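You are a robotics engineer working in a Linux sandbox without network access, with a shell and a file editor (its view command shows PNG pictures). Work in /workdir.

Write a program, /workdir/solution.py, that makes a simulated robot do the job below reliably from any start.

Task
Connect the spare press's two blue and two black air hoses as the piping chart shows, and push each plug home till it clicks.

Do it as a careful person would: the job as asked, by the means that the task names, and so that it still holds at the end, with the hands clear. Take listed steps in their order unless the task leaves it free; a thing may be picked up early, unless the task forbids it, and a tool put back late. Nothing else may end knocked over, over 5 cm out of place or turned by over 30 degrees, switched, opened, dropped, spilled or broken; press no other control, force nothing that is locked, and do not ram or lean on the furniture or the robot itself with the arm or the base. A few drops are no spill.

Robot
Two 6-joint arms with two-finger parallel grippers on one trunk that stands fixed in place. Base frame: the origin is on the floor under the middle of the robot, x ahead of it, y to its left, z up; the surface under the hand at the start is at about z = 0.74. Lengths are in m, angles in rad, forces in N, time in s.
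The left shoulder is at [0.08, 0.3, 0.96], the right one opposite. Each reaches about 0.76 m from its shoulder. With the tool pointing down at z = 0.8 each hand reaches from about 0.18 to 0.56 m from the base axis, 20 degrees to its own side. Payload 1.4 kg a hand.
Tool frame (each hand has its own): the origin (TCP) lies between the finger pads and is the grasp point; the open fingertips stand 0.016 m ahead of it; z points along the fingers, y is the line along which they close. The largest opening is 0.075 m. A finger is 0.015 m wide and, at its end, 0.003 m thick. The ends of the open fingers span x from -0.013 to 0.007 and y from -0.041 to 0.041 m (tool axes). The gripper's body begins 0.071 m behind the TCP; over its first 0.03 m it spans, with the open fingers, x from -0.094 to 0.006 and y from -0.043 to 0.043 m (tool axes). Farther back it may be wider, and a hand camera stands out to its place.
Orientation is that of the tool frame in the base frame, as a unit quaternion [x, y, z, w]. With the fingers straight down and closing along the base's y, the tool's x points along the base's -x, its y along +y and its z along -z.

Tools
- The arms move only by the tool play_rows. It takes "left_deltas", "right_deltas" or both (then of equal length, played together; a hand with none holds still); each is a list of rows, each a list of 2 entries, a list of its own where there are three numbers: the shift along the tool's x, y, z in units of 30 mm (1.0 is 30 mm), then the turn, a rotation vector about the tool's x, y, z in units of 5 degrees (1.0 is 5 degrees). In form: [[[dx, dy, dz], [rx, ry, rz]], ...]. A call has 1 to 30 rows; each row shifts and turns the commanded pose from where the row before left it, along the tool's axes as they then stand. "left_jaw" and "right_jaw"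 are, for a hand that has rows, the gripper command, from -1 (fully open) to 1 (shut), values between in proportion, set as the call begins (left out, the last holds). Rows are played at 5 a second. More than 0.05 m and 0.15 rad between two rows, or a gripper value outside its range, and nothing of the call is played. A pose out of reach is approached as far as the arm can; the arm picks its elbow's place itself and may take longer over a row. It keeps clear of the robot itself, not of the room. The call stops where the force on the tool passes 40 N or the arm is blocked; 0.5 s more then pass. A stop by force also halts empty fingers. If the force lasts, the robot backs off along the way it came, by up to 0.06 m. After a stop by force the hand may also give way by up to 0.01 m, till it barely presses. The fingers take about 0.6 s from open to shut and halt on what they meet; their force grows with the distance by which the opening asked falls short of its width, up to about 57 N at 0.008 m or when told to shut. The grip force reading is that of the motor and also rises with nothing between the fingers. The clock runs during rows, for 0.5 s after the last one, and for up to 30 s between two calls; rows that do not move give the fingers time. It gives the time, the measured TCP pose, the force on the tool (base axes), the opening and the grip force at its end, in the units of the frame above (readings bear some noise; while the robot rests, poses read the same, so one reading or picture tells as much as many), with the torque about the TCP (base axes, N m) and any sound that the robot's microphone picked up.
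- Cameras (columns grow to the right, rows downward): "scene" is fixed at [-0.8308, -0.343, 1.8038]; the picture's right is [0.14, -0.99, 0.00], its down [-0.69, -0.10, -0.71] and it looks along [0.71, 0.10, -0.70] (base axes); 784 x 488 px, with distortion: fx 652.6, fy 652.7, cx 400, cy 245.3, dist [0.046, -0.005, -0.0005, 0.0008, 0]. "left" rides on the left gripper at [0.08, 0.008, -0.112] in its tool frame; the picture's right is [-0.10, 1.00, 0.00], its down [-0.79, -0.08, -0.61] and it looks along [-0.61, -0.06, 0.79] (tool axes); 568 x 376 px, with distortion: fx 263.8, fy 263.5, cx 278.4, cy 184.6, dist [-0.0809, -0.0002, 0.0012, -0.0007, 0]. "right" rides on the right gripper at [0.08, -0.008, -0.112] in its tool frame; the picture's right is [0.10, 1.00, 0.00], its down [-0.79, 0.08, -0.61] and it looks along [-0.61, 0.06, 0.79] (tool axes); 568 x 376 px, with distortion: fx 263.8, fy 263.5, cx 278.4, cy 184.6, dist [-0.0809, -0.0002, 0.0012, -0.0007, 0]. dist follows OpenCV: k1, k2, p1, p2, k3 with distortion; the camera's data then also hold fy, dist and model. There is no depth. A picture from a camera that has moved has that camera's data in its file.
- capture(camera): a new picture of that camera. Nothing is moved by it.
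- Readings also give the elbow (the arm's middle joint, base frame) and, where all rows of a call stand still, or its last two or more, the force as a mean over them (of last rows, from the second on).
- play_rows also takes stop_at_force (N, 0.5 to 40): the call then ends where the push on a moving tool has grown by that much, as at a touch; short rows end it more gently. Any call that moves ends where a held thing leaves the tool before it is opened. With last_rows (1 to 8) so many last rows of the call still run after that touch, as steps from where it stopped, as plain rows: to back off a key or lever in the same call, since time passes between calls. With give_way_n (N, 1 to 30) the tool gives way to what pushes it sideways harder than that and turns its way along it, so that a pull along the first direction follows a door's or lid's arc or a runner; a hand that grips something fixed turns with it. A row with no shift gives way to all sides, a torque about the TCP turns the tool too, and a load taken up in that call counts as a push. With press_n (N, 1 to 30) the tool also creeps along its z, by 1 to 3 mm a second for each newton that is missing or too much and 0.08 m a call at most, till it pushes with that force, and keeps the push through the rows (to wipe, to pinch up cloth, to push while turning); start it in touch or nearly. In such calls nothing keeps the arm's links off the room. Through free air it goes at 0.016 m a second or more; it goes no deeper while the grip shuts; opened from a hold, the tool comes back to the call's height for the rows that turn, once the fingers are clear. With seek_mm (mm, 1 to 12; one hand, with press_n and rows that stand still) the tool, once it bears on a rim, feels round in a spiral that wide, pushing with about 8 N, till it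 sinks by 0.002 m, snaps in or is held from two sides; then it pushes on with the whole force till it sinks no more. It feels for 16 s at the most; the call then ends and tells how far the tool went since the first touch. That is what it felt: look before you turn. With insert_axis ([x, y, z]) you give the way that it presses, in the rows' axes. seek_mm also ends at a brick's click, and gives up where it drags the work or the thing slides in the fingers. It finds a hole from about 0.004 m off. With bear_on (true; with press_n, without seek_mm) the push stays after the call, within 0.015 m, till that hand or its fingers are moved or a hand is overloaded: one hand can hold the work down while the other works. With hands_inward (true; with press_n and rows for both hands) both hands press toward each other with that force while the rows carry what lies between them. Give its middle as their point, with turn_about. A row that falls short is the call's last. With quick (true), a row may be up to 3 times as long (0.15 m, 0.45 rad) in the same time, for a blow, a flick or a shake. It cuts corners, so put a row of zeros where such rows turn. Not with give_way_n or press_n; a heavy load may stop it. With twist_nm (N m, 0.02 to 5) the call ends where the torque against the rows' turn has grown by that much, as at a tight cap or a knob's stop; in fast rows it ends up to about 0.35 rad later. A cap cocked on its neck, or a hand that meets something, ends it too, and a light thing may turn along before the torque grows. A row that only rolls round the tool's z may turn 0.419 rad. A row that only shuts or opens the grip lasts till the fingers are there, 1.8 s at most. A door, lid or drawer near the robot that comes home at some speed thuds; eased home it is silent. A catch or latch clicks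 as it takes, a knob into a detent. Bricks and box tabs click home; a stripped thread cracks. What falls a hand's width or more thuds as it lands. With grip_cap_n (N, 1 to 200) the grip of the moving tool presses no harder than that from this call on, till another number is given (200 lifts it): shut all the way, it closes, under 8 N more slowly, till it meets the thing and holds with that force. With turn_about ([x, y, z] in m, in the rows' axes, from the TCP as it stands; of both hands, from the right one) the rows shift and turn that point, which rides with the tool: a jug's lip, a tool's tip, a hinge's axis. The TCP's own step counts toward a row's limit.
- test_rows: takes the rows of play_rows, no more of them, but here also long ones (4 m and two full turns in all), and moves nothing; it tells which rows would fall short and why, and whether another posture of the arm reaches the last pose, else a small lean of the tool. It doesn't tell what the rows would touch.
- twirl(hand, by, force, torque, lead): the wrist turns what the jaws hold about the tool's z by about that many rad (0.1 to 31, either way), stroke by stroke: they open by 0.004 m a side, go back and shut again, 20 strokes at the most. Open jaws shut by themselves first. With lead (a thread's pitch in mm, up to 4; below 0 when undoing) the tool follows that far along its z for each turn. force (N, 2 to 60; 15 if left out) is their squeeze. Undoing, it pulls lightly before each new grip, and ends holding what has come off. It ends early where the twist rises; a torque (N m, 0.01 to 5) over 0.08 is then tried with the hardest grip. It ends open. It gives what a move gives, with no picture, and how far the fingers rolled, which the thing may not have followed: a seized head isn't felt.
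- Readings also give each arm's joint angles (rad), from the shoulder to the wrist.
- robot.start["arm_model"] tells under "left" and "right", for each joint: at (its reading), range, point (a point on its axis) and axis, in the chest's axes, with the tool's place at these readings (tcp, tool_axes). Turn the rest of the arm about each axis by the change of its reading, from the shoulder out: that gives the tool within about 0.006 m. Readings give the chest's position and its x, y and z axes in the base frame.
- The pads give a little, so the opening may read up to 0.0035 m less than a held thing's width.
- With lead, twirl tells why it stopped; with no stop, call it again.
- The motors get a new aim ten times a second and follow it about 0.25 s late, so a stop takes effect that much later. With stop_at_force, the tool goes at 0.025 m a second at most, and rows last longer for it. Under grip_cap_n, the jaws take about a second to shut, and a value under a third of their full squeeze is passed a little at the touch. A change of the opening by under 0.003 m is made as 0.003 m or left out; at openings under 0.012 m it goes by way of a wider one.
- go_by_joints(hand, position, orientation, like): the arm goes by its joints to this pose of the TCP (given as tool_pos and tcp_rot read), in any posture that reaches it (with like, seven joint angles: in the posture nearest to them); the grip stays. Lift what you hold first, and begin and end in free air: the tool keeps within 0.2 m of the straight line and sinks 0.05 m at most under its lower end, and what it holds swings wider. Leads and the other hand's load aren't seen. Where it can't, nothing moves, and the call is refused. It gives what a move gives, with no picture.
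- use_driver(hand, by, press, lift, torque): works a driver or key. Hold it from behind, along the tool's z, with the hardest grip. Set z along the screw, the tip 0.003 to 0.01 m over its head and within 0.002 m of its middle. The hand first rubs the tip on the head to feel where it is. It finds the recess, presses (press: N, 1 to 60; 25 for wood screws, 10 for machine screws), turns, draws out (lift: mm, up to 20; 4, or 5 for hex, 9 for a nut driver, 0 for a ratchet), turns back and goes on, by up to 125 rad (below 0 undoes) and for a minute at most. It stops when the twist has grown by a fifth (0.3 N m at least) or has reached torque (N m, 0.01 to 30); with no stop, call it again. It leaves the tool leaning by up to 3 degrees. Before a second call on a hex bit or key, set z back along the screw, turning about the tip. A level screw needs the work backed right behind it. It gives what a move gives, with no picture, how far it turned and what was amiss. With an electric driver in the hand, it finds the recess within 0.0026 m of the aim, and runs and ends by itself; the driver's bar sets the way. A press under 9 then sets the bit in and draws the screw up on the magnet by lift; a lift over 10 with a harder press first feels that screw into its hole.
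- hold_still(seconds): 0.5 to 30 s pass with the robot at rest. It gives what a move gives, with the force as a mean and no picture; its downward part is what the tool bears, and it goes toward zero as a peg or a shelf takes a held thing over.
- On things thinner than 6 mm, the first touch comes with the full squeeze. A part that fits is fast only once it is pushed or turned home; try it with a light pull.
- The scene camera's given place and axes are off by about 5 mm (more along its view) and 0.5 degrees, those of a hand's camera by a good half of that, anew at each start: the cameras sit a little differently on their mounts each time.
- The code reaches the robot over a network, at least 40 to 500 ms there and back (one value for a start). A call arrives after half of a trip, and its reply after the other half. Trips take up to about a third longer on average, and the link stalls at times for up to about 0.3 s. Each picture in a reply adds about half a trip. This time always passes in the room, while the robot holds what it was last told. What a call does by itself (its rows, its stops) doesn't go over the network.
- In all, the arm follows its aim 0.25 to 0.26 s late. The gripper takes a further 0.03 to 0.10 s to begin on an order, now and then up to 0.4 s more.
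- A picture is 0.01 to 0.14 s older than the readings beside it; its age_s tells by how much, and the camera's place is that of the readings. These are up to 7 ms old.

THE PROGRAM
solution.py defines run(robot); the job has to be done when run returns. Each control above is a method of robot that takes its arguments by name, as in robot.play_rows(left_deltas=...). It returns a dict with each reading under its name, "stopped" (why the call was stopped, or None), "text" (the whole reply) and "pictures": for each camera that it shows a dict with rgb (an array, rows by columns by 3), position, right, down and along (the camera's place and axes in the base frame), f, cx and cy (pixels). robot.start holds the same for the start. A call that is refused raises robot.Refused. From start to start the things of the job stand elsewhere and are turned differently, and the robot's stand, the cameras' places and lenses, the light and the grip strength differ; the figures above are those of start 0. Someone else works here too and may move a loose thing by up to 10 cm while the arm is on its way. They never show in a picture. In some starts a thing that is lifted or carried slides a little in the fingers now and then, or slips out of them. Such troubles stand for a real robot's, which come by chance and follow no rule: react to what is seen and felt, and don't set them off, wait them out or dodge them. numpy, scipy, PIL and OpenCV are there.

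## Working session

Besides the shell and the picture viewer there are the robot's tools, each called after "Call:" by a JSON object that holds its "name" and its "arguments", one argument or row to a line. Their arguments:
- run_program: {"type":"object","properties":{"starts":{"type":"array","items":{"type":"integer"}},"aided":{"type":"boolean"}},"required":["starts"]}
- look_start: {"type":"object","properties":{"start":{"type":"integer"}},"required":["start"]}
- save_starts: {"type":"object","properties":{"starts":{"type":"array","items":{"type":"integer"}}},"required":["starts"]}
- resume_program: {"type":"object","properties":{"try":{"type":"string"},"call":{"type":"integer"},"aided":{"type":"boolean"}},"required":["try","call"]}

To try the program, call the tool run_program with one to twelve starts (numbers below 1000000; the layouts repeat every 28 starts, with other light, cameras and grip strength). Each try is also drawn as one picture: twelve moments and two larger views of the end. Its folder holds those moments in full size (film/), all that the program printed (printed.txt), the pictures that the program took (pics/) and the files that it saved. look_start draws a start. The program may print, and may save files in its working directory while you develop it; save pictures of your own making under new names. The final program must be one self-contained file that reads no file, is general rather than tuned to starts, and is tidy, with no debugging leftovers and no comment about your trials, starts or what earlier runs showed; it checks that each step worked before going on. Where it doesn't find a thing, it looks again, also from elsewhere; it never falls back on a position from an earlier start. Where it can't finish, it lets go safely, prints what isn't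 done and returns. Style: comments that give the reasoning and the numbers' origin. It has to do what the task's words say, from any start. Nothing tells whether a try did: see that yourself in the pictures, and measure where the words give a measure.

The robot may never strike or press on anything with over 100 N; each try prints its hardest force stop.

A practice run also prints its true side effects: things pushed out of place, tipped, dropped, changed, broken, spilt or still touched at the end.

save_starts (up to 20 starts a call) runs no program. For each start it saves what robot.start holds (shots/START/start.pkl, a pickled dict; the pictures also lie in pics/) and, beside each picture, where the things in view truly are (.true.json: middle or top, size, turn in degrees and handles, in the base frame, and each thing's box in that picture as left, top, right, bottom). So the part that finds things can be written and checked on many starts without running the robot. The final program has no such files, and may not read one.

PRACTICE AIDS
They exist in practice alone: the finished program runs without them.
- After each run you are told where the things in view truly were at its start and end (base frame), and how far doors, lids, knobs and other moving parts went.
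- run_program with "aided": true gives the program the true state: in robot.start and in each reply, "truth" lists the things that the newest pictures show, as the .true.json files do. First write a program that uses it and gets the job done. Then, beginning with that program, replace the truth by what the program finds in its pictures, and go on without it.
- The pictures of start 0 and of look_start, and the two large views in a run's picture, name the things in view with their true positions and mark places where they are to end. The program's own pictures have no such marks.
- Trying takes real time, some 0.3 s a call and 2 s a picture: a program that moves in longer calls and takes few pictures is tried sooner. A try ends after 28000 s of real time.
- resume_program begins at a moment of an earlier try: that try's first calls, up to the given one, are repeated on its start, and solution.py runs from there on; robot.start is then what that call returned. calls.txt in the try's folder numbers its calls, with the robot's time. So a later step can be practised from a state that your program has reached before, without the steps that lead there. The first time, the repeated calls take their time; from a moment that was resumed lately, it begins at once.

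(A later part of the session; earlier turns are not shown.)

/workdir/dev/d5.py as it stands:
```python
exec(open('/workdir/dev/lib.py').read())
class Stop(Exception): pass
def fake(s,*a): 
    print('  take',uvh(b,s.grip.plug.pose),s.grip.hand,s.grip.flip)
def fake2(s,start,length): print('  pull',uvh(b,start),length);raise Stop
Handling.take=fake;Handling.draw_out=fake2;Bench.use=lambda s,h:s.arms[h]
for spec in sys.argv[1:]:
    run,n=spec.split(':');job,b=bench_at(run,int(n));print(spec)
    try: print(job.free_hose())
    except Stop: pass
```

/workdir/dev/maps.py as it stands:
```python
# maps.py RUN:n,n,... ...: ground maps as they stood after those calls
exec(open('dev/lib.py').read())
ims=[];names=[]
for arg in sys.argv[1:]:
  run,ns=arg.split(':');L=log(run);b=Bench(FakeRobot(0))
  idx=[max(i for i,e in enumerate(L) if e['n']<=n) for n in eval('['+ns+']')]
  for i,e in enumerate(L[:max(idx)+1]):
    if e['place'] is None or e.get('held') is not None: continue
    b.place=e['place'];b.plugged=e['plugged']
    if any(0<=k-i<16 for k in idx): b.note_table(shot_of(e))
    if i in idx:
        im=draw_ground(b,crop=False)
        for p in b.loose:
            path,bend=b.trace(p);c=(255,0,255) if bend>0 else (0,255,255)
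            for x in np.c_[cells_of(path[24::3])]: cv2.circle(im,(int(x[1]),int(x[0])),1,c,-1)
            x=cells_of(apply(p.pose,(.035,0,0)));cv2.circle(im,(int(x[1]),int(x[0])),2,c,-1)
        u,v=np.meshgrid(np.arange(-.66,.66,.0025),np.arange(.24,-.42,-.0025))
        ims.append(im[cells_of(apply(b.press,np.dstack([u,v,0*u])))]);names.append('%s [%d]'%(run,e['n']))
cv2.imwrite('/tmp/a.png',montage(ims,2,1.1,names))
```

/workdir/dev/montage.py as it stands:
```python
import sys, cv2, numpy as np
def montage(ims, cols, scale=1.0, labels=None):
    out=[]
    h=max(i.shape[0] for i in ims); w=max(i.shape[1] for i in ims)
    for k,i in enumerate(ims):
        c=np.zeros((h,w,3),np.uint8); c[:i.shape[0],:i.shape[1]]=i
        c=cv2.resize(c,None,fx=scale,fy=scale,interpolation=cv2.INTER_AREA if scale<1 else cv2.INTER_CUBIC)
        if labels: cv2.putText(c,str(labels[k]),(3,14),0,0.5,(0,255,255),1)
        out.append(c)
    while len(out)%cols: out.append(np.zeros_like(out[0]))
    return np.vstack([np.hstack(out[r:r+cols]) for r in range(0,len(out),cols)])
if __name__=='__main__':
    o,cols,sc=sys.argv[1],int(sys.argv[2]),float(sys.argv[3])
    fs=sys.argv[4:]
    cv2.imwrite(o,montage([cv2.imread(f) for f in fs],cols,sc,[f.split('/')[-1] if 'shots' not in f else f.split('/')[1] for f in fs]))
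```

```bash
cd /workdir && cat runs/072_start158/log.txt; python3 dev/d5.py 072_start158:244 ; python3 dev/maps.py 072_start158:244 064_start158:232; cat dev/lib.py
```

```text
[12] scan u(373,-206,-79)0.2 u(247,-364,-169)0.0
# loads all parts of the program into one namespace for offline work
import glob,pickle,sys,json,time
sys.path.insert(0,'/workdir/dev')
for _f in sorted(glob.glob('/workdir/src/*.py')): exec(compile(open(_f).read(),_f,'exec'))
from montage import montage
np.set_printoptions(precision=4,suppress=True,linewidth=200)
def start(s): return pickle.load(open(f'/workdir/shots/{s}/start.pkl','rb'))
def truth(s):
    out=[]
    for c in ('scene','left','right'):
        for t in json.load(open(f'/workdir/shots/{s}/pics/000_{c}.true.json'))['things']:
            if not any(t['name']==o['name'] and t['centre']==o['centre'] for o in out): out.append(t)
    return out
def find(tr,name): return [t for t in tr if t['name']==name]
def pressT(t): return frame(spin(2,t['yaw']*DEG),[t['centre'][0],t['centre'][1],.74])
def plugdir(t): y=(t['yaw']-90)*DEG;s=np.sin(t['tilt']*DEG);return np.array([np.cos(y)*s,np.sin(y)*s,-np.cos(t["tilt"]*DEG)])
def readT(r,h): return frame(Rotation.from_quat(r[h+'_tcp_rot']).as_matrix(),r[h+'_tool_pos'])
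def camT(p): return frame(np.array([p['right'],p['down'],p['along']]).T,p['position'])
def dots(im,uv,s,col=(0,0,255),r=10):
    for u in (np.asarray(uv).reshape(-1,2)+.5)*s-.5:
        if np.isfinite(u).all() and np.abs(u).max()<1e4: cv2.circle(im,tuple((u*8).round().astype(int)),r,col,-1,cv2.LINE_AA,3)
    return im
def big(rgb,s,g=.8): return cv2.resize((255*(rgb[:,:,::-1]/255.)**g).astype(np.uint8),None,fx=s,fy=s,interpolation=cv2.INTER_CUBIC)
def log(run):
    L=pickle.load(open(glob.glob(f'/workdir/runs/{run}/log.pkl')[0],'rb'))
    for e in L:
        for k in ('pose','mount'): e[k][:3,:3]=Rotation.from_matrix(e[k][:3,:3]).as_matrix()
    return L
def shot_of(e,pose=None):
    sh=Shot(dict(e['pic'],rgb=cv2.imdecode(e['png'],1)),e['pose'] if pose is None else pose,e['opening']);sh.mask_hand(e['mount']);sh.view=e['view'];sh.maps=materials(sh);return sh

def draw_ground(b,tr=None,sc=1,crop=True):
    g=b.ground;im=np.dstack([g['blue']*255+g['seen']*40,g['table']*110+g['seen']*40+g['blue']*120,g['black']*200+g['seen']*40]).clip(0,255).astype(np.uint8)
    def poly(X,c): cv2.polylines(im,[np.c_[cells_of(X)][:,::-1].astype(np.int32)],True,c,1)
    for lo,hi in PRESS_BOXES[:1]: poly(apply(b.press,[(lo[0],lo[1],0),(hi[0],lo[1],0),(hi[0],hi[1],0),(lo[0],hi[1],0)]),(255,255,255))
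    lo,hi=PLATFORM;poly(np.array([(lo[0],lo[1],0),(hi[0],lo[1],0),(hi[0],hi[1],0),(lo[0],hi[1],0)]),(0,255,255))
    for p in b.loose: poly(apply(p.pose,patch((-20,),(-6,6)).tolist()+[(.025,0,0)]),(255,255,255))
    if not crop: return im
    return cv2.resize(im[::-1,::-1][50:-80,60:-60],None,fx=sc,fy=sc,interpolation=cv2.INTER_AREA)
class FakeRobot:
    def __init__(s,n): s.start=start(n)
def bench_at(run,n,ground=16):
    L=log(run);job=Job(FakeRobot(0));b=job.bench;E=[x for x in L if x['n']<=n]
    for h,a in b.arms.items():
        own=[x for x in E if x['hand']==h];a.first=own[0]['q'];a.mount=own[-1]['mount'];a.error=np.r_[own[-1]['error'],0][:10];a.q=own[-1]['q'];a.opening=own[-1]['opening'];a.held=own[-1]['held']
    b.place=[x for x in L if x['place'] is not None][5]['place'];b.chart=b.press
    for e in [x for x in E if x['place'] is not None and x['held'] is None][-ground:] if ground else []:
        b.place=e['place'];b.plugged=e['plugged'];b.note_table(shot_of(e))
    b.place=E[-1]['place'];b.plugged=set(E[-1]['plugged']);job.calibrated=True
    for h,a in b.arms.items(): a.shot=shot_of([x for x in E if x['hand']==h][-1])
    return job,b
def at(b,u,v,h,z=LYING_Z): return b.press@frame(spin(2,(h+90)*DEG),(u*MM,v*MM,z-TABLE))
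def uvh(b,T): u,v,z=apply(inverse(b.press),T[:3,3])*1e3;return '(%d,%d,%d)'%(u,v,wrap(heading_of(T[:3,0])-b.place[2]-np.pi/2)/DEG)
def pol(h,T): return (polar(h,T)/[DEG,1e-3,1e-3,DEG,DEG,DEG]).round()
def scatter(x,y,c,title,xl,yl,W=420,H=340):
    im=np.full((H,W,3),255,np.uint8);f=lambda a,b:(int(30+(a-xl[0])/(xl[1]-xl[0])*(W-40)),int(H-20-(b-yl[0])/(yl[1]-yl[0])*(H-45)))
    for a in np.linspace(*xl,5): cv2.line(im,f(a,yl[0]),f(a,yl[1]),(220,)*3);cv2.putText(im,'%g'%a,(f(a,0)[0]-12,H-5),0,.4,(0,0,0))
    for b in np.linspace(*yl,5): cv2.line(im,f(xl[0],b),f(xl[1],b),(220,)*3);cv2.putText(im,'%g'%b,(0,f(0,b)[1]),0,.4,(0,0,0))
    for a,b,k in zip(x,y,c): cv2.circle(im,f(np.clip(a,*xl),np.clip(b,*yl)),3,{'g':(0,160,0),'y':(0,200,200),'o':(0,120,255),'r':(0,0,255),'b':(255,0,0)}[k],-1 if k!='g' else 1)
    cv2.putText(im,title,(30,14),0,.45,(0,0,0));return imTraceback (most recent call last):
  File "/workdir/dev/d5.py", line 8, in <module>
    run,n=spec.split(':');job,b=bench_at(run,int(n));print(spec)
                                ~~~~~~~~^^^^^^^^^^^^
  File "<string>", line 46, in bench_at
IndexError: list index out of range
```

View /tmp/a.png

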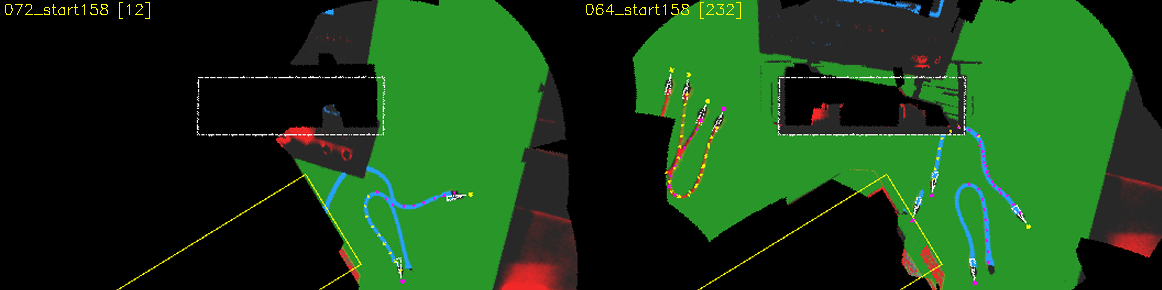

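```bash
cd /workdir && cat src/10_kin.py src/20_cam.py src/30_press.py
```

```text
import itertools

import cv2
import numpy as np
from scipy import ndimage
from scipy.sparse import csr_matrix
from scipy.sparse.csgraph import dijkstra
from scipy.spatial.transform import Rotation

DEG = np.pi / 180
MM = 1e-3
TABLE = 0.74
UP = np.array([0.0, 0.0, 1.0])
PLATFORM = np.array([(-0.08, -0.43, 0.8), (0.16, 0.43, 0.855)])  # the robot's own, seen in the pictures


# ---------------------------------------------------------------- frames

def unit(v):
    v = np.asarray(v, float)
    return v / np.maximum(np.linalg.norm(v, axis=-1, keepdims=True), 1e-12)


def wrap(angle):
    return (angle + np.pi) % (2 * np.pi) - np.pi


def spin(axis, angle):
    """Rotation about x (0), y (1) or z (2); the angle may be an array."""
    c, s = np.cos(angle), np.sin(angle)
    i, j = (axis + 1) % 3, (axis + 2) % 3
    R = np.zeros(np.shape(angle) + (3, 3))
    R[..., axis, axis] = 1
    R[..., i, i], R[..., i, j], R[..., j, i], R[..., j, j] = c, -s, s, c
    return R


def frame(R, p):
    p = np.asarray(p, float)
    T = np.zeros(np.broadcast_shapes(np.shape(R)[:-2], p.shape[:-1]) + (4, 4))
    T[..., :3, :3], T[..., :3, 3], T[..., 3, 3] = R, p, 1
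    return T


def inverse(T):
    return frame(T[:3, :3].T, -T[:3, :3].T @ T[:3, 3])


def apply(T, X):
    return np.asarray(X, float) @ T[:3, :3].T + T[:3, 3]


def twist(x):
    """The frame for six numbers: a rotation vector and a shift."""
    R = Rotation.from_rotvec(np.array(x[..., :3]).reshape(-1, 3)).as_matrix()
    return frame(R.reshape(x.shape[:-1] + (3, 3)), x[..., 3:])


def untwist(T):
    return np.r_[Rotation.from_matrix(T[:3, :3]).as_rotvec(), T[:3, 3]]


def shifted(T, d):
    return frame(T[..., :3, :3], T[..., :3, 3] + d)


def between(A, B, share):
    return A @ twist(share * untwist(inverse(A) @ B))


def heading_of(v):
    return np.arctan2(v[..., 1], v[..., 0])


def level(heading):
    return np.stack([np.cos(heading), np.sin(heading), np.zeros_like(heading)], -1)


FINGERS_DOWN = np.diag([-1.0, 1.0, -1.0])


def attitude(heading, pitch, roll=0.0):
    """Tool axes: the camera looks along the heading, and pitch leans the fingertips that way."""
    return spin(2, heading) @ spin(0, roll) @ spin(1, -np.asarray(pitch)) @ FINGERS_DOWN


# ---------------------------------------------------------------- the arms' geometry
# Link lengths and joint ranges are those of robot.start["arm_model"]. Its third joint never
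# moves, and the signs are changed so that both arms share one set of formulas.

SIDE = {'left': 1, 'right': -1}
SHOULDER, UPPER_ARM, FOREARM, WRIST_DROP = 0.02, 0.264, (0.245, 0.06), 0.074
WRIST_TO_TCP = np.array([0.044, 0.0, 0.1663])
JOINT_LOW = np.array([-2.58, -1.536, 0.55, -1.536, -1.536, -2.06])  # elbow: short of stretched
JOINT_HIGH = np.array([2.58, 2.06, 3.054, 1.536, 1.536, 2.06])


def arm_base(hand):
    return np.array([0.06, 0.3 * SIDE[hand], 0.96])


def chain(hand, q):
    """The tool's frame, and each joint's axis and a point on it; q may be an array of postures."""
    q = np.moveaxis(q, -1, 0)
    R, p = spin(2, q[0]), arm_base(hand)
    axes, points = [R[..., 2]], [p]
    for angle, link in ((q[1], (SHOULDER, 0, 0)), (q[2] - np.pi / 2, (0, 0, UPPER_ARM)),
                        (q[3] - np.pi / 2, (FOREARM[0], 0, FOREARM[1]))):
        p = p + R @ link
        R = R @ spin(1, angle)
        axes.append(R[..., 1])
        points.append(p)
    p = p - R[..., 2] * WRIST_DROP
    for axis, angle in ((0, q[4]), (2, q[5])):
        R = R @ spin(axis, angle)
        axes.append(R[..., axis])
        points.append(p)
    R = R @ FINGERS_DOWN
    return frame(R, p + R @ WRIST_TO_TCP), axes, points


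def tool_frame(hand, q):
    return chain(hand, q)[0]


def jacobian(hand, q, point=(0, 0, 0)):
    """How a point of the tool moves with each joint (3 x 6)."""
    T, axes, points = chain(hand, q)
    return np.cross(axes, apply(T, point) - points).T


def joints_for(hand, T):
    """Elbow-up joint angles for one tool frame or an array of them; NaN where out of reach."""
    R = T[..., :3, :3]
    wrist = T[..., :3, 3] - R @ WRIST_TO_TCP - arm_base(hand)
    swing = heading_of(wrist)
    M = spin(2, -swing) @ R @ FINGERS_DOWN
    lean = np.arctan2(M[..., 0, 2], M[..., 2, 2])
    out = np.hypot(wrist[..., 0], wrist[..., 1]) - SHOULDER + WRIST_DROP * np.sin(lean)
    up = wrist[..., 2] + WRIST_DROP * np.cos(lean)
    fore = np.hypot(*FOREARM)
    cosine = (out ** 2 + up ** 2 - UPPER_ARM ** 2 - fore ** 2) / (2 * UPPER_ARM * fore)
    bend = np.arccos(np.where(np.abs(cosine) <= 1, cosine, np.nan))
    shoulder = np.arctan2(out, up) - np.arctan2(fore * np.sin(bend), UPPER_ARM + fore * np.cos(bend))
    elbow = bend + np.arctan2(FOREARM[1], FOREARM[0])
    return np.stack([swing, shoulder, elbow, lean - shoulder - elbow + np.pi,
                     -np.arcsin(M[..., 1, 2].clip(-1, 1)), np.arctan2(M[..., 1, 0], M[..., 1, 1])], -1)


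def joint_room(q):
    """How far the tightest joint is from its end; negative where out of reach."""
    return np.nan_to_num(np.minimum(q - JOINT_LOW, JOINT_HIGH - q), nan=-1.0).min(-1)


def polar(hand, T):
    """A tool frame as bearing and distance from the shoulder, height, heading less bearing, pitch and roll."""
    x, y, _ = T[:3, 3] - arm_base(hand)
    heading, roll, lean = Rotation.from_matrix(T[:3, :3] @ FINGERS_DOWN).as_euler('ZXY')
    return np.array([np.arctan2(y, x), np.hypot(x, y), T[2, 3], wrap(heading - np.arctan2(y, x)), -lean, roll])


def from_polar(hand, x):
    bearing, distance, height, heading, pitch, roll = np.moveaxis(x, -1, 0)
    place = arm_base(hand) * [1, 1, 0] + distance[..., None] * level(bearing) + height[..., None] * UP
    return frame(attitude(bearing + heading, pitch, roll), place)


# ---------------------------------------------------------------- pictures

def rescale(a, low, high):
    return np.clip((a - low) / (high - low), 0, 1)


def blur(a, sigma):
    return cv2.GaussianBlur(a, (0, 0), sigma)


def sample(a, uv):
    """Values of a map at sub-pixel places."""
    return ndimage.map_coordinates(a, [uv[..., 1], uv[..., 0]], order=1, mode='nearest')


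def camera_frame(picture):
    axes = np.array([picture['right'], picture['down'], picture['along']]).T
    return frame(Rotation.from_matrix(axes).as_matrix(), picture['position'])


# A finger in tool axes (mm), measured in hand pictures: z, its thickness there, and the x of
# its slanting edge. The edge next to the camera is straight.
FINGER = np.array([[16, 2.5, -7], [14, 2.8, -10.7], [0, 5.1, -22.1], [-15, 8.2, -31.3], [-28, 13.9, -39.9],
                   [-43, 20, -55], [-53, 25, -70], [-62, 27, -84]]) * MM
FINGER_BACK, FINGERTIP, FINGER_RIM = 6.5 * MM, 16 * MM, 0.9 * MM


class Shot:
    """A picture from a hand, with the best known frame of its camera."""

    def __init__(self, picture, pose, opening):
        self.rgb = picture['rgb'].astype(np.float32)
        self.size = np.array(self.rgb.shape[1::-1])
        self.focal = np.array([picture['f'], picture.get('fy', picture['f'])])
        self.centre = np.array([picture['cx'], picture['cy']])
        self.dist = np.array(picture.get('dist', np.zeros(5)), float)
        self.pose, self.opening = pose, opening
        self.view = None  # the camera's frame relative to the press, where the picture shows that
        self.free = np.ones(self.rgb.shape[:2], bool)
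        self.maps = None  # what material each pixel shows

    def project(self, X, pose=None):
        """Pixels of the points X (..., n, 3); those behind the camera land far outside."""
        pose = self.pose if pose is None else pose
        c = (X - pose[..., None, :3, 3]) @ pose[..., :3, :3]
        depth = np.maximum(c[..., 2], 1e-3)
        x, y = c[..., 0] / depth, c[..., 1] / depth
        k1, k2, p1, p2, k3 = self.dist
        r2 = np.minimum(x * x + y * y, 3.0)  # the lens model folds over beyond this
        radial = 1 + r2 * (k1 + r2 * (k2 + r2 * k3))
        xy = np.stack([x * radial + 2 * p1 * x * y + p2 * (r2 + 2 * x * x),
                       y * radial + 2 * p2 * x * y + p1 * (r2 + 2 * y * y)], -1)
        return np.where(x[..., None] ** 2 + y[..., None] ** 2 < 9, xy * self.focal + self.centre, -1e3)

    def shows(self, uv):
        """Whether pixels lie inside the picture and clear of the hand itself."""
        i = np.rint(uv).astype(int)
        inside = ((i >= 2) & (i < self.size - 2)).all(-1)
        i = np.clip(i, 0, self.size - 1)
        return inside & self.free[i[..., 1], i[..., 0]]

    def mask_hand(self, mount):
        """Marks the pixels that the fingers and the gripper's body cover."""
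        half = self.opening / 2
        parts = [[(x, s * (half + t) * k + s * half * (1 - k), z) for z, t, far in FINGER[i:i + 2]
                  for x, k in ((FINGER_BACK, 0), (FINGER_BACK, 1), (far, 0))]
                 for s in (-1, 1) for i in range(len(FINGER) - 1)]
        wide = half + 29 * MM
        parts.append([(x, s * y, z) for s in (-1, 1) for x, y, z in
                      ((FINGER_BACK, wide, -0.06), (-0.05, wide, -0.07), (-0.012, 0.056, -0.074),
                       (-0.02, 0.058, -0.1), (-0.03, 0.04, -0.135))])
        covered = np.zeros(self.free.shape, np.uint8)
        for part in parts:
            hull = cv2.convexHull(np.rint(self.project(np.array(part), mount)).astype(np.int32))
            cv2.fillConvexPoly(covered, hull, 1)
        self.free = cv2.dilate(covered, cv2.getStructuringElement(cv2.MORPH_ELLIPSE, (7, 7))) == 0


class Edges:
    """Points on a thing's edges, each with the edge's direction, its outer side and its kind."""

    def __init__(self):
        self.rows, self.kinds = [], []

    def line(self, a, b, outward, kind, count):
        a, b = np.array(a, float), np.array(b, float)
        for t in (np.arange(count) + 1) / (count + 1):
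            self.rows.append([a + (b - a) * t, unit(b - a), outward])
            self.kinds.append(kind)

    def done(self):
        self.point, self.along, self.outward = np.array(self.rows, float).transpose(1, 0, 2)
        self.kind = np.array(self.kinds)
        return self


def find_edges(shot, pose, edges, use, maps, reach):
    """Looks across each edge, up to reach pixels, for the steepest fall of its kind's map."""
    X = edges.point[use]
    uv = shot.project(X, pose)
    normal = unit(shot.project(X + edges.along[use] * 1e-4, pose) - uv)[:, ::-1] * [1, -1]
    normal *= np.sign(((shot.project(X + edges.outward[use] * 1e-4, pose) - uv) * normal).sum(1))[:, None]
    steps = np.arange(-reach - 1, reach + 1.01, 0.5)
    profile = np.zeros((len(X), len(steps)))
    for kind in set(edges.kind[use]):
        rows = edges.kind[use] == kind
        profile[rows] = sample(maps[kind], uv[rows, None] + normal[rows, None] * steps[:, None])
    fall, steps = profile[:, :-2] - profile[:, 2:], steps[1:-1]
    i, j = np.arange(len(X)), (fall * np.exp(-0.5 * (steps / reach) ** 2))[:, 1:-1].argmax(1) + 1
    before, peak, after = fall[i, j - 1], fall[i, j], fall[i, j + 1]
    offset = steps[j] + np.clip(0.25 * (before - after) / np.minimum(before + after - 2 * peak, -1e-6), -0.5, 0.5)
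    return uv + normal * offset[:, None], normal, peak


def fit_edges(shot, pose, edges, usable, maps, reaches, expected, spread, pivot=np.eye(4)):
    """Moves the camera's frame till the edges lie on the picture's.

    expected and spread (6 x 6 covariance, of moves about the pivot frame) are what is known beforehand.
    Returns the frame, what the edges alone tell of it (inverse covariance), and which edges were
    looked for and were found.
    """
    def move(x):
        return pivot @ twist(x) @ inverse(pivot)

    nudges, prior = move(np.vstack([np.zeros(6), 1e-5 * np.eye(6)])), np.linalg.inv(spread)
    for reach in reaches:
        use = usable(pose)
        found, normal, strength = find_edges(shot, pose, edges, use, maps, reach)
        for _ in range(3):
            miss = ((shot.project(edges.point[use], pose @ nudges) - found) * normal).sum(-1)
            J, miss = (miss[1:] - miss[0]).T / 1e-5, miss[0]
            # Neighbouring points err together, so each counts as good to 0.7 pixels only.
            weight = rescale(strength, 0.02, 0.06) / (1 + (3 * miss / reach) ** 2) / 0.7 ** 2
            info = J.T @ (J * weight[:, None])
            pull = J.T @ (weight * miss) + prior @ untwist(inverse(expected @ pivot) @ pose @ pivot)
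            pose = pose @ move(-np.linalg.solve(info + prior, pull))
    hit = use.copy()
    hit[use] = (np.abs(miss) < 0.8) & (strength > 0.03)
    return pose, info, use, hit


def spread_of(angle, length):
    return np.diag(np.repeat([angle, length], 3) ** 2)


def finger_edges(opening):
    edges = Edges()
    for s in (-1, 1):
        inner = s * opening / 2
        for (z0, t0, far0), (z1, t1, far1) in zip(FINGER[1:5], FINGER[2:6]):
            edges.line((FINGER_BACK, inner + s * t0, z0), (FINGER_BACK, inner + s * t1, z1), (0, s, 0), 'hand', 6)
            if z1 > -0.03:
                edges.line((far0, inner + s * FINGER_RIM, z0), (far1, inner + s * FINGER_RIM, z1), (0, -s, 0), 'hand', 6)
        edges.line((5.4 * MM, inner, FINGERTIP), (5.4 * MM, inner + s * FINGER[0, 1], FINGERTIP), (0, 0, 1), 'hand', 3)
    return edges.done()


def fit_mount(shot, given):
    """Where the camera truly sits on the hand, from the outline of the open fingers.

    Returns that frame and the share of the outline that was found.
    """
    bright = blur(shot.rgb[..., 1], 0.7)
    maps = {'hand': -bright / np.percentile(bright, 75)}
    edges = finger_edges(shot.opening)
    everything = np.ones(len(edges.point), bool)
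    fits = [fit_edges(shot, shifted(given, d), edges, lambda pose: everything, maps, (10, 7, 4, 2, 1.5), given,
                      spread_of(0.3 * DEG, 3 * MM)) for d in np.vstack([np.zeros(3), 4 * MM * np.eye(3), -4 * MM * np.eye(3)])]
    mount, _, _, hit = max(fits, key=lambda fit: fit[3].sum())
    return mount, hit.mean()


# ---------------------------------------------------------------- the press
# Its frame: u runs from LEFT to RIGHT, v backwards, z up from the table. The sizes were measured
# in hand pictures, with the plate's 0.42 m as the scale.

PORT_U = {'LEFT A': -0.18, 'LEFT B': -0.14, '1': -0.051, '2': -0.017, '3': 0.017, '4': 0.051,
          'RIGHT B': 0.14, 'RIGHT A': 0.18}
# The piping chart: each hose's colour, its port on a cylinder and its port on the valve. In this order
# no plug has to go between two others, and the widest hose hangs low, under the black one beside it.
HOSES = (('black', 'LEFT B', '3'), ('blue', 'RIGHT A', '2'), ('black', 'RIGHT B', '4'), ('blue', 'LEFT A', '1'))
COLOUR_OF = {port: colour for colour, *ports in HOSES for port in ports}
MOUTH_V, PORT_Z, BORE, RING = -0.0597, 0.0451, 2.26 * MM, 6.95 * MM
PLATE_U, PLATE_V, PLATE_TOP, BLOCK_TOP, BEVEL = 0.2108, 0.0653, 0.01, 0.0653, (-0.0467, 0.063)
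PORT_LABEL, NAME_LABEL = (0.0113, -0.043, -0.023), (0.1273, 0.1925, 0.0002, 0.0208)
PRESS_BOXES = np.array([[(-PLATE_U, -PLATE_V, 0), (PLATE_U, PLATE_V, PLATE_TOP)],
                        [(-0.0705, -0.047, 0), (0.0705, -0.007, BLOCK_TOP)],  # valve
                        [(-0.022, -0.022, 0), (0.022, -0.009, 0.094)],  # its knob
                        [(-0.104, 0.005, 0), (0.104, 0.05, 0.06)],  # rams and work
                        [(-0.195, -0.047, 0), (-0.123, 0.048, BLOCK_TOP)],  # cylinders
                        [(0.123, -0.047, 0), (0.195, 0.048, BLOCK_TOP)],
                        [(-0.125, -0.008, 0), (-0.104, 0.05, 0.086)],  # uprights
                        [(0.104, -0.008, 0), (0.125, 0.05, 0.086)]])


def mouth(port):
    return np.array([PORT_U[port], MOUTH_V, PORT_Z])


def press_edges():
    edges = Edges()

    def label(u0, u1, v0, v1, kind, count, front):
        edges.line((u0, *front), (u1, *front), (0, -1, 0), kind, count)
        edges.line((u0, v1, BLOCK_TOP), (u1, v1, BLOCK_TOP), (0, 1, 0), kind, count)
        for u, out in ((u0, -1), (u1, 1)):
            edges.line((u, v0, BLOCK_TOP), (u, v1, BLOCK_TOP), (out, 0, 0), kind, 3)

    for port, u in PORT_U.items():
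        # The block's bright bevel outshines the label's front edge right behind it.
        label(u - PORT_LABEL[0], u + PORT_LABEL[0], *PORT_LABEL[1:], 'white', 3, BEVEL)
        for kind, radius, angles in (('bore', BORE, range(0, 360, 45)), ('brass', RING, range(180, 361, 36))):
            for angle in angles:
                out = spin(1, -angle * DEG)[:, 0]
                point, along = mouth(port) + radius * out, np.cross(out, (0, 1, 0)) * MM
                edges.line(point - along, point + along, out, kind, 1)
    for s in (-1, 1):
        label(*sorted((s * NAME_LABEL[0], s * NAME_LABEL[1])), *NAME_LABEL[2:], 'blue', 7, (NAME_LABEL[2], BLOCK_TOP))
        edges.line((s * PLATE_U, -PLATE_V, PLATE_TOP), (s * PLATE_U, PLATE_V, PLATE_TOP), (s, 0, 0), 'plate', 12)
    edges.line((-PLATE_U, -PLATE_V, PLATE_TOP), (PLATE_U, -PLATE_V, PLATE_TOP), (0, -1, 0), 'plate', 48)
    return edges.done()


PRESS_EDGES = press_edges()


def press_maps(shot, sigma):
    """For each kind of edge a map that is higher on its inner side, whatever the exposure."""
    r, g, b = np.log(blur(shot.rgb, sigma) + 12).transpose(2, 0, 1)
    light = (r + g + b) / 3
    return {'white': light, 'bore': -0.7 * light, 'blue': 0.6 * (b - r), 'brass': r - b,
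            'plate': r - g + 0.3 * light}


def hidden_by(boxes, X, eye, margin):
    way = eye - X + 1e-9
    ends = (boxes[:, :, None] + np.array([-1, 1])[:, None, None] * margin - X) / way
    enter, leave = ends.min(1).max(-1), ends.max(1).min(-1)
    return ((leave > np.maximum(enter, 0)) & (enter < 1)).any(0)


def press_score(shot, maps, poses, across):
    """For each camera frame, how well the press's parts stand out from what lies beside them."""
    pick = np.flatnonzero(PRESS_EDGES.kind != 'bore')[::2]
    point, out = PRESS_EDGES.point[pick], PRESS_EDGES.outward[pick] * across
    kinds = list(maps)
    layer = np.tile([kinds.index(kind) for kind in PRESS_EDGES.kind[pick]], 2)
    stack = np.pad(np.where(shot.free, np.array(list(maps.values())), np.nan), ((0, 0), (1, 1), (1, 1)),
                   constant_values=np.nan)
    X, scores = np.vstack([point - out, point + out]).astype(np.float32), []
    for part in np.array_split(poses.astype(np.float32), len(poses) // 500 + 1):
        i = np.clip(shot.project(X, part) + 1.5, 0, shot.size + 1).astype(int)
        inner, outer = np.split(stack[layer, i[..., 1], i[..., 0]], 2, axis=1)
        scores.append(np.nansum(np.clip((inner - outer) / 0.2, -1, 1) - 0.25, axis=1))
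    return np.concatenate(scores)


def climb(shot, poses, keep):
    """Lets the best camera frames wander uphill side by side, and drops the poorer as they go."""
    rng = np.random.default_rng(0)
    for sigma, across, step, rounds in ((2.0, 6 * MM, 1.0, 5), (1.4, 4 * MM, 0.6, 5), (1.0, 2.5 * MM, 0.3, 5)):
        maps = press_maps(shot, sigma)
        poses = poses[np.argsort(-press_score(shot, maps, poses, across))[:keep]]
        for _ in range(rounds):
            # Turning about the press's part nearest the camera leaves the picture about in place.
            pivot = frame(np.eye(3), np.c_[poses[:, 0, 3].clip(-0.15, 0.15), np.tile((-0.04, 0.05), (len(poses), 1))])
            nudge = rng.normal(size=(16, len(poses), 6)) * np.repeat([1.5 * DEG, 3.5 * MM], 3) * step
            nudge[0] = 0
            tried = pivot @ twist(nudge) @ np.linalg.inv(pivot) @ poses
            scores = press_score(shot, maps, tried.reshape(-1, 4, 4), across).reshape(16, -1)
            poses = tried[scores.argmax(0), np.arange(len(poses))]
        keep = max(keep // 3, 3)
    return poses[np.argsort(-scores.max(0))[:3]]


def fit_press(shot, starts, expected, spread, plugged=(), least=20):
    """The camera's frame relative to the press and what the picture tells of it, or None."""
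    edges, maps = PRESS_EDGES, press_maps(shot, 0.7)
    on_port = np.isin(edges.kind, ('bore', 'brass'))
    covered = np.zeros(len(on_port), bool)
    for port in plugged:
        covered |= on_port & (np.abs(edges.point[:, 0] - PORT_U[port]) < 0.012)

    def usable(pose):
        to_eye = pose[:3, 3] - edges.point
        slant, far = unit(to_eye), np.linalg.norm(to_eye, axis=1) > 0.3
        hidden = (hidden_by(PRESS_BOXES, edges.point, pose[:3, 3], -MM)
                  | hidden_by(PLATFORM[None], apply(shot.pose @ inverse(pose), edges.point), shot.pose[:3, 3], 5 * MM))
        return (shot.shows(shot.project(edges.point, pose)) & ~hidden & ~covered
                & np.where(on_port, -slant[:, 1] > 0.4, slant[:, 2] > 0.25) & ~(far & (edges.kind == 'bore')))

    fits = [fit_edges(shot, pose, edges, usable, maps, (4, 3, 2, 1.5), expected, spread) for pose in starts]
    pose, info, use, hit = max(fits, key=lambda fit: fit[3].sum() - 0.4 * fit[2].sum())
    marks = edges.kind != 'plate'
    if (hit & marks).sum() < least or (hit & marks).sum() < 0.55 * (use & marks).sum() or hit.sum() < 0.6 * use.sum():
        return None
    return pose, info


def search_press(shot):
    """Camera frames, relative to the press, to begin a fit from when it may stand anywhere in view."""
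    x, y = np.meshgrid(np.arange(-0.1, 0.8, 0.012), np.arange(-0.8, 0.8, 0.012))
    places = np.c_[x.ravel(), y.ravel(), np.full(x.size, TABLE)]
    uv = shot.project(places)
    near = np.linalg.norm(places - shot.pose[:3, 3], axis=1) < 0.62
    places = places[near & ((uv > -40) & (uv < shot.size + 40)).all(1)]
    # Its ports face the robot, give or take 40 degrees.
    yaws = heading_of(places) - np.pi / 2 + np.arange(-40, 41, 5)[:, None] * DEG
    poses = np.linalg.inv(frame(spin(2, yaws), places).reshape(-1, 4, 4)) @ shot.pose
    return climb(shot, poses, 120) if len(poses) else []
```

```bash
cd /workdir && cat src/35_plug.py src/40_arm.py
```

```text
# ---------------------------------------------------------------- plugs and hoses
# A plug's frame: x runs to its nose, z up, and the origin is the middle of its 40 mm.

TIP, COLLAR_END, PLUG_R, NOSE_R, HOSE_R = 0.02, -0.0077, 5.85 * MM, 2.2 * MM, 2.9 * MM  # from close pictures
CONE = (-0.022, 3.3 * MM), (-0.0165, PLUG_R)  # between the hose and the collar: place and radius of its ends
RIM = 0.012, 5 * MM  # the barrel's end, behind the nose
LYING_Z = TABLE + 0.007
HOSE_LENGTH, LEG = 0.38, 0.2  # between its plugs, and from a plug's middle to its bend
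WAIST = 0.17  # so far behind a plug's middle, just short of the bend, the hose is still straight
COLOURS = ('blue', 'black')
# How far off a guess at a plug's frame may be: in roll, tilt and heading, then along, across and in height.
LYING = np.array([1e-4, 5 * DEG, 8 * DEG, 5 * MM, 5 * MM, 0.5 * MM])
PINCHED = np.array([1e-4, 5 * DEG, 2 * DEG, 3 * MM, 1 * MM, 0.5 * MM])
UNSURE = np.array([1e-4, 8 * DEG, 1 * DEG, 5 * MM, 0.5 * MM, 5 * MM])


def materials(shot):
    """For each pixel, how much it looks like the table, blue, black or bare metal.

    Colours are taken relative to the grey gripper and in logarithms, which holds in shadows too. The
    table has green about 0.46 over red (less in its sheen), and a blue hose has blue 0.3 over green.
    """
    logs = np.log(blur(shot.rgb, 0.6) + 4)
    logs -= np.median(logs[cv2.erode((~shot.free).astype(np.uint8), np.ones((15, 15))) > 0], axis=0)
    r, g, b = logs.transpose(2, 0, 1)
    plain = cv2.erode(((g - r > 0.2) & (g - b > 0.03) & shot.free).astype(np.float32), np.ones((3, 3)))

    def on_table(a, usual):
        return (blur(a * plain, 8) + 1e-3 * usual) / (blur(plain, 8) + 1e-3)

    grey, bluish = 1 - rescale((g - r) / on_table(g - r, 0.46), 0.4, 0.8), rescale(b - g, -0.04, 0.16)
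    light = g - on_table(g, 0.85)
    table, blue = (1 - grey) * (1 - bluish), (1 - grey) * bluish
    black = (1 - rescale(light, -0.6, -0.2)) * np.maximum(grey, 0.5) * (1 - blue)
    # Another hose may lie beside a plug, but not far from open table.
    clear = np.maximum(table, 0.6 * np.maximum(blue, black) * rescale(blur(table, 8), 0.35, 0.55))
    return {'table': table, 'blue': blue, 'black': black, 'clear': clear,
            'metal': grey * rescale(light, -0.55, -0.1),
            'blue edge': 0.5 * np.exp(light) * (np.exp(b - g) - np.exp(r - g)), 'black edge': -0.6 * np.minimum(np.exp(light), 1.1), 'metal edge': r - g}


def patch(xs, ys):
    return np.array([(x, y, 0) for x in xs for y in ys]) * MM


# Where a plug's parts show in a cut through its axis (mm), and how much each counts.
PARTS = [('metal', patch((-2, 1.5, 5, 8), (-3.5, 0, 3.5)), 2.0),
         ('metal', patch((13, 16), (0,)), 0.5),
         ('colour', patch((-16, -13, -10), (-3.5, 0, 3.5)), 2.0),
         ('colour', patch((-21, -25, -29, -33), (0,)), 1.0),
         ('clear', patch((26, 31), (-2, 2)), 0.5)]
PARTS += [('clear', np.vstack([patch((-14, -7, 0, 7), (10 * s,)), patch((-25, -31, 17, 21), (7.5 * s,))]), 1.2) for s in (-1, 1)]


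def plug_score(shot, colour, frames):
    """How much a plug at each frame is like the picture, from 0 to 1; a missing part spoils it."""
    total, poses = 0, np.linalg.inv(frames) @ shot.pose
    # Seen at a slant, the skin of the thick parts shows beyond the cut.
    skin = unit(poses[:, None, :3, 3] * [0, 1, 1]) * 4 * MM
    for part, points, weight in PARTS:
        uv = shot.project(points + skin * (len(points) > 8), poses)
        values = np.where(shot.shows(uv), sample(shot.maps[colour if part == 'colour' else part], uv), 0.5)
        total = total + weight * np.log(0.05 + 0.95 * values.mean(1))
    return np.exp(total / sum(weight for _, _, weight in PARTS))


def spot_plugs(shot, places, ground, least=0.76):
    """The plugs that lie at any of the places (a grid), given what material shows at each."""
    metal = blur(ground['metal'], 1.2)
    likely = (metal > 0.35) & (blur(ground['table'], 5) > 0.35) & (metal >= cv2.dilate(metal, np.ones((3, 3))) - 0.1)
    found = []
    for colour in COLOURS:
        here = places[likely & (cv2.dilate(blur(ground[colour], 1.2), np.ones((13, 13))) > 0.4)]
        if not len(here):
            continue
        headings = np.arange(0, 360, 15)[:, None] * DEG
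        frames = frame(spin(2, headings), here - 3 * MM * level(headings)).reshape(-1, 4, 4)
        scores = plug_score(shot, colour, frames)
        while scores.max() > least - 0.1:
            best = frames[scores.argmax()]
            scores[(np.linalg.norm(frames[:, :3, 3] - best[:3, 3], axis=1) < 0.01) & (frames[:, :3, 0] @ best[:3, 0] > 0.3)] = 0
            for step in (2, 1, 1, 0.5):
                moves = np.array([(0, 0, 4 * DEG * a, x * MM, y * MM, 0) for a in (0, -1, 1) for x in (0, -1, 1) for y in (0, -1, 1)])
                tried = best @ twist(moves * step)
                fits = plug_score(shot, colour, tried)
                best = tried[fits.argmax()]
            found.append((colour, best, fits.max()))
    kept = []
    for colour, place, score in sorted(found, key=lambda plug: -plug[2]):
        spine = patch((-14, -6, 2, 10), (0,))
        if score < least or any(np.linalg.norm(apply(place, spine)[:, None] - apply(other.pose, spine), axis=2).min() < 0.009
                                for other in kept):
            continue
        # A hose that passes something bright may score fairly, but has not a plug's outline.
        if score > 0.9 or fit_plug(shot, colour, shot.pose, place, LYING)[1] > 0.52:
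            kept.append(Plug(shot, colour, place, score))
    return kept


def plug_edges(eye, colour):
    """The outline of a plug as seen from the eye, and the line between its collar and its metal."""
    edges, top = Edges(), unit(eye * [0, 1, 1])
    side, x = np.cross(top, (1, 0, 0)), np.array([1.0, 0, 0])
    ahead = unit(np.cross(side, eye - TIP * x))
    ahead *= np.sign(ahead[0])
    nose = ahead @ ((TIP - NOSE_R - RIM[0]) * x - RIM[1] * top) + NOSE_R  # so much of it shows beyond the barrel

    def arc(centre, radius, middle, angles, outward, kind):
        for angle in angles:
            out = np.cos(angle) * middle + np.sin(angle) * side
            point, along = centre * x + radius * out, np.cross(out, np.cross(middle, side)) * MM
            edges.line(point - along, point + along, out if outward is None else outward, f'{kind} edge', 1)

    for s in (side, -side):
        for back, front, radius, kind, count in ((-0.028, -0.024, HOSE_R, colour, 2), (CONE[1][0], COLLAR_END, PLUG_R, colour, 5),
                                                 (-0.005, 0.01, PLUG_R, 'metal', 5), (TIP - 0.004, TIP, NOSE_R, 'metal', 3 * (nose > NOSE_R))):
            edges.line(back * x + radius * s, front * x + radius * s, s, f'{kind} edge', count)
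        (back, thin), (front, thick) = CONE
        turn = np.clip((thick - thin) / (front - back) * (eye[0] - front) / (eye @ top), -0.8, 0.8)
        out = turn * top + np.sqrt(1 - turn ** 2) * s
        edges.line(back * x + thin * out, front * x + thick * out, s, f'{colour} edge', 4)
    arc(COLLAR_END, PLUG_R, top, np.linspace(-0.8, 0.8, 7), x, colour)
    arc(*RIM, top, (-0.95, -0.7, 0.7, 0.95), x, 'metal')
    if nose > 0:
        arc(TIP - NOSE_R, NOSE_R, ahead, (-0.5, -0.17, 0.17, 0.5), None, 'metal')
    else:
        arc(*RIM, top, (-0.4, -0.13, 0.13, 0.4), x, 'metal')
    return edges.done()


def landmarks(shot, colour, pose):
    """How far beyond their expected places the collar's end and either flank of the cone show (pixels)."""
    edges = plug_edges(pose[:3, 3], colour)
    found, normal, _ = find_edges(shot, pose, edges, slice(None), shot.maps, 7)
    beyond = ((found - shot.project(edges.point, pose)) * normal).sum(1)
    x, y, _ = edges.point.T
    cone = (CONE[0][0] < x) & (x < CONE[1][0])
    return np.array([np.median(beyond[np.isclose(x, COLLAR_END)]), beyond[cone & (y > 0)].mean(), beyond[cone & (y < 0)].mean()])


def fit_plug(shot, colour, camera, guess, spread, reaches=(4, 3, 2, 1.5)):
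    """The plug's frame from its outline, and the share of the outline that was found."""
    pose = expected = inverse(guess) @ camera
    for reach in reaches:
        edges = plug_edges(pose[:3, 3], colour)
        pose, _, use, hit = fit_edges(shot, pose, edges, lambda pose: shot.shows(shot.project(edges.point, pose)),
                                      shot.maps, (reach,), expected, np.diag(np.square(spread)), inverse(expected))
    return camera @ inverse(pose), hit.sum() / max(use.sum(), 20)


class Plug:
    """A loose plug as last seen, with the best places for the fingers beside it."""

    back, side, slack = 0.0, 0, HOSE_LENGTH

    def __init__(self, shot, colour, pose, score):
        self.shot, self.colour, self.pose, self.score = shot, colour, pose, score
        offsets, self.faces, self.crowding = np.arange(8, 21), [], 0
        for s in (1, -1):
            uv = shot.project(apply(pose, patch(range(-18, 7, 3), s * offsets) - 3 * MM * UP))
            taken = np.where(shot.shows(uv), 1 - sample(shot.maps['table'], uv), 0.1).reshape(-1, len(offsets))
            taken = np.sort(taken, axis=0)[-4:].mean(0)
            # A fingertip needs 3 mm and some play; what lies between it and the plug would be pinched along.
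            costs = [taken[i:i + 6].mean() + 0.5 * taken[1:i + 1].max(initial=0) + 0.015 * (6 - i) for i in range(7)]
            self.faces.append(s * (offsets[np.argmin(costs)] + 1) * MM)
            self.crowding += min(costs)

    @property
    def place(self):
        return self.pose[:3, 3]

    @property
    def bend(self):
        """About where the middle of its hose lies."""
        return apply(self.pose, (-LEG, 0, 0))


class Stretch:
    """A piece of hose that is taken in place of its plug, which lies that far back along the path."""

    faces, score = (0.013, -0.013), 1

    def __init__(self, colour, pose, path=None, far=0.0, crowding=0.0):
        self.colour, self.pose, self.place, self.path, self.crowding = colour, pose, pose[:3, 3], path, crowding
        self.back = min(far + TIP, WAIST)  # behind the plug
        self.slack = HOSE_LENGTH - far  # to its other plug
        # At the waist: whether the other leg lies to its left (1) or to its right (-1).
        self.side = np.sign(apply(inverse(pose), path[28])[1]) if self.back > 0.7 * WAIST else 0


# ---------------------------------------------------------------- moving an arm
# Measured by pushing: each joint is a spring between its aim and its angle (N m / rad), and
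# friction leaves it short of the aim by about DEAD_BAND (rad).

STIFFNESS = np.array([80, 80, 80, 10, 10, 10.0])
DEAD_BAND = np.array([5, 14, 12, 12, 12, 12]) * 1e-3
WIDEST, SHUT = 0.075, 0.0
SHORT = 'the arm fell short'


def droop(q):
    """What shoulder and elbow bend, unread, under the hand: 0.05 rad per metre of lever, fitted to pictures."""
    fore = np.hypot(*FOREARM) * np.sin(q[..., 1] + q[..., 2] - np.arctan2(FOREARM[1], FOREARM[0]))
    return 0.05 * (fore[..., None] * [0, 1, 1, 0, 0, 0] + UPPER_ARM * np.sin(q[..., 1:2]) * [0, 1, 0, 0, 0, 0])


def nodded(pose, point, way, angles):
    """The frame, tipped by each angle about one of its points, so that the way ahead dips or rises."""
    pivot = frame(spin(2, heading_of(way)), apply(pose, point))
    return pivot @ frame(spin(1, np.array(angles, float)), np.zeros(3)) @ inverse(pivot) @ pose


class Setback(Exception):
    """A step did not work out; the job goes on from a fresh look."""


class Arm:
    """One arm. Frames given to it are true ones: it allows for what its joint readings are off by."""

    def __init__(self, robot, hand):
        self.robot, self.hand = robot, hand
        # What each joint is off by, the tool's place in the first posture, and how far the arm's foot leans back.
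        self.error = np.array([0, -0.015, -0.005, 0, 0, 0, 0, 0, 0, 0.016])  # as pictures show on average
        self.lag = np.array([-DEAD_BAND, DEAD_BAND])  # aim less angle, after turning either way
        self.aim, self.aim_known = None, False  # the commanded frame, and whether that is beyond doubt
        self.snaps, self.pops, self.shot = 0, 0, None  # plugs were heard to snap in and to pop out
        self.held = None  # the frame of what the fingers hold, in tool axes
        self.read(robot.start)
        self.first = self.q
        self.given_mount = inverse(tool_frame(hand, self.q)) @ camera_frame(robot.start['pictures'][hand])
        self.mount = self.given_mount

    def read(self, reply):
        q, s = reply[f'{self.hand}_joint angles'], SIDE[self.hand]
        q = np.array([-s * q[0], q[1], q[3], q[4], s * (q[5] - np.pi / 2), s * q[6]])
        # The tool's place is given more finely than the angles.
        rest = reply[f'{self.hand}_tool_pos'] - tool_frame(self.hand, q)[:3, 3]
        self.q = q + np.linalg.pinv(jacobian(self.hand, q), rcond=0.05) @ rest
        self.opening = reply[f'{self.hand}_width']
        self.force = np.array(reply[f'{self.hand}_force'])
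        heard = ' '.join(line for line in reply['text'].split('\n') if line.startswith('heard'))
        self.snaps += 'snap' in heard or 'click' in heard
        self.pops += 'pop' in heard

    def footing(self, error):
        """The frame in which the arm stands: whatever is off, the readings are true to millimetres where the hand starts."""
        R, bent = spin(1, -error[9]), tool_frame(self.hand, self.first + droop(self.first) + error[:6])
        return frame(R, tool_frame(self.hand, self.first)[:3, 3] + error[6:9] - R @ bent[:3, 3])

    def pose_with(self, error):
        return self.footing(error) @ tool_frame(self.hand, self.q + droop(self.q) + error[:6])

    @property
    def pose(self):
        return self.pose_with(self.error)

    def angles(self, poses):
        """What the joints read at these true frames; NaN where out of reach."""
        q = joints_for(self.hand, inverse(self.footing(self.error)) @ np.asarray(poses))
        return q - droop(q) - self.error[:6]

    def within_reach(self, poses):
        """The frames, each drawn toward the shoulder as far as it takes to reach it with a bent elbow."""
        for _ in range(30):
            far = ~(self.angles(poses)[..., 2] > 0.7)
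            poses = shifted(poses, 0.01 * far[..., None] * level(heading_of(arm_base(self.hand) - poses[..., :3, 3])))
        return poses

    def look(self):
        picture = self.robot.capture(camera=self.hand)['pictures'][self.hand]
        shot = Shot(picture, self.pose @ self.mount, self.opening)
        shot.mask_hand(self.mount)
        shot.maps, self.shot = materials(shot), shot
        return shot

    def take_hold(self):
        """Makes the commanded frame known again, by commanding the present one."""
        here = tool_frame(self.hand, self.q)
        try:
            self.read(self.robot.go_by_joints(hand=self.hand, position=here[:3, 3].tolist(),
                                              orientation=Rotation.from_matrix(here[:3, :3]).as_quat().tolist()))
            self.aim, self.aim_known = here, True
        except self.robot.Refused:  # it is tried again before the next move
            self.aim = here if self.aim is None else self.aim

    def play(self, aims, step, opening=None, pause=0, squeeze=None):
        """Commands the joint angles in turn, step metres a row. Returns why it was stopped, or None."""
        goals = [tool_frame(self.hand, q) for q in aims]
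        jaw = {} if opening is None else {f'{self.hand}_jaw': float(1 - 2 * opening / WIDEST)}
        if squeeze:
            jaw['grip_cap_n'] = squeeze
        while True:
            if not self.aim_known:
                self.take_hold()
            frames = [self.aim]
            for goal in goals:
                whole = untwist(inverse(frames[-1]) @ goal)
                count = int(max(np.linalg.norm(whole[3:]) / step, np.linalg.norm(whole[:3]) / min(5 * step, 0.14))) + 1
                frames += list(frames[-1] @ twist(whole * np.arange(1, count + 1)[:, None] / count))
            frames, goals = frames[:31] + frames[-1:] * pause, frames[31:]
            rows = [untwist(inverse(before) @ after) for before, after in zip(frames, frames[1:])]
            rows = [[(row[3:] / 0.03).tolist(), (row[:3] / (5 * DEG)).tolist()] for row in rows]
            try:
                reply = self.robot.play_rows(**{f'{self.hand}_deltas': rows}, **jaw)
            except self.robot.Refused as why:
                raise Setback(str(why)) from why
            self.read(reply)
            self.aim, stopped = frames[-1], reply['stopped'] or (SHORT if 'short by' in reply['text'] else None)
            if stopped:
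                self.aim, self.aim_known = None, False
            if reply['stopped'] or not goals:
                return stopped

    def grip(self, opening, squeeze=200):
        self.play([], 0, opening, 5 if squeeze > 8 else 12, squeeze)

    def joints(self, poses):
        q = self.angles(poses)
        if np.isnan(q).any():
            raise Setback('a pose is out of reach')
        return np.clip(q, JOINT_LOW - [0, 0, 0.1, 0, 0, 0] + 0.035, JOINT_HIGH - 0.035)

    def lead(self, turn):
        """What to add to the aims, so that joints turning so get there. Idle ones are held mid-band."""
        return self.lag.mean(0) + np.clip(turn / 0.0015, -1, 1) * (self.lag[1] - self.lag[0]) / 2

    def give(self, force, point=(0, 0, 0)):
        """How far the joints' springs give under that force (a vector, N) at a point of the tool."""
        return force @ jacobian(self.hand, self.q, point) / STIFFNESS

    def follow(self, poses, step=0.02, opening=None, free=True, down=0.0):
        """Moves through the frames, bearing down with that force. With free, nothing is touched, and the lag is learnt."""
        goals = self.joints(poses)
        turns = np.diff(np.vstack([self.q, goals]), axis=0)
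        aims = goals + self.lead(turns) + self.give(-down * UP)
        stopped = self.play(aims, step, opening)
        if stopped == SHORT:  # maybe only on the way
            stopped = self.play(aims[-1:], step)
            if stopped in (None, SHORT) and np.linalg.norm(self.pose[:3, 3] - poses[-1][:3, 3]) < (0.012 if free else 0.03):
                return
        if stopped:
            raise Setback(stopped)
        if free and (np.abs(aims[-1] - self.q) > 4.5 * DEAD_BAND).any():  # more than friction accounts for
            self.aim_known = False
            return
        for j in np.flatnonzero((np.abs(turns[-1]) > 0.0015) & free):
            way = int(turns[-1, j] > 0)
            seen = np.clip(aims[-1, j] - self.q[j], -3.5 * DEAD_BAND[j], 3.5 * DEAD_BAND[j])
            self.lag[way, j] += 0.7 * (seen - self.lag[way, j])
            band = np.clip(self.lag[1, j] - self.lag[0, j], DEAD_BAND[j], 4.5 * DEAD_BAND[j])
            self.lag[1 - way, j] = self.lag[way, j] + (-band if way else band)

    def settle(self, goal, within=MM, point=(0, 0, 0), tries=4):
        """Closes in on the frame till the given point of the tool is there."""
        for _ in range(tries):
            miss = untwist(inverse(self.pose) @ goal)[:3]
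            if np.linalg.norm(apply(self.pose, point) - apply(goal, point)) < within and np.abs(miss).max() < 0.02:
                return
            self.follow([goal], 0.012)

    def push(self, line, point, force, nods=(0,)):
        """Pushes with that force (a vector, N) at a point of the tool, keeping the attitude of the frame line.

        The aim is the frame on the line that the tool has got to, plus what the springs give under
        the force. Pressing by the robot's own control would fold the soft wrist instead. While it
        pushes, the tool tips up or down about the point by each of the nods in turn.
        """
        way = unit(force * [1, 1, 0])
        goal = shifted(line, way * (way @ (apply(self.pose, point) - apply(line, point)) + 2 * MM))
        goals = nodded(goal, point, way, nods)
        q, give = self.joints(goals[~np.isnan(self.angles(goals)).any(1) | (np.array(nods) == 0)]), self.give(force, point)
        aims = list(q + give)
        # A call that ends 0.1 m short of its aim counts as blocked and drops the push, so it ends with less.
        beyond = np.linalg.norm((tool_frame(self.hand, aims[-1]) - tool_frame(self.hand, self.q))[:3, 3])
        if beyond > 0.08:
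            aims += aims[-1:] * 3 + [q[-1] + give * 0.08 / beyond]
        return self.play(aims, 0.016)

    def relax(self):
        """Takes the push off, without moving."""
        self.play([self.q + self.lag.mean(0)], 0.025)
```

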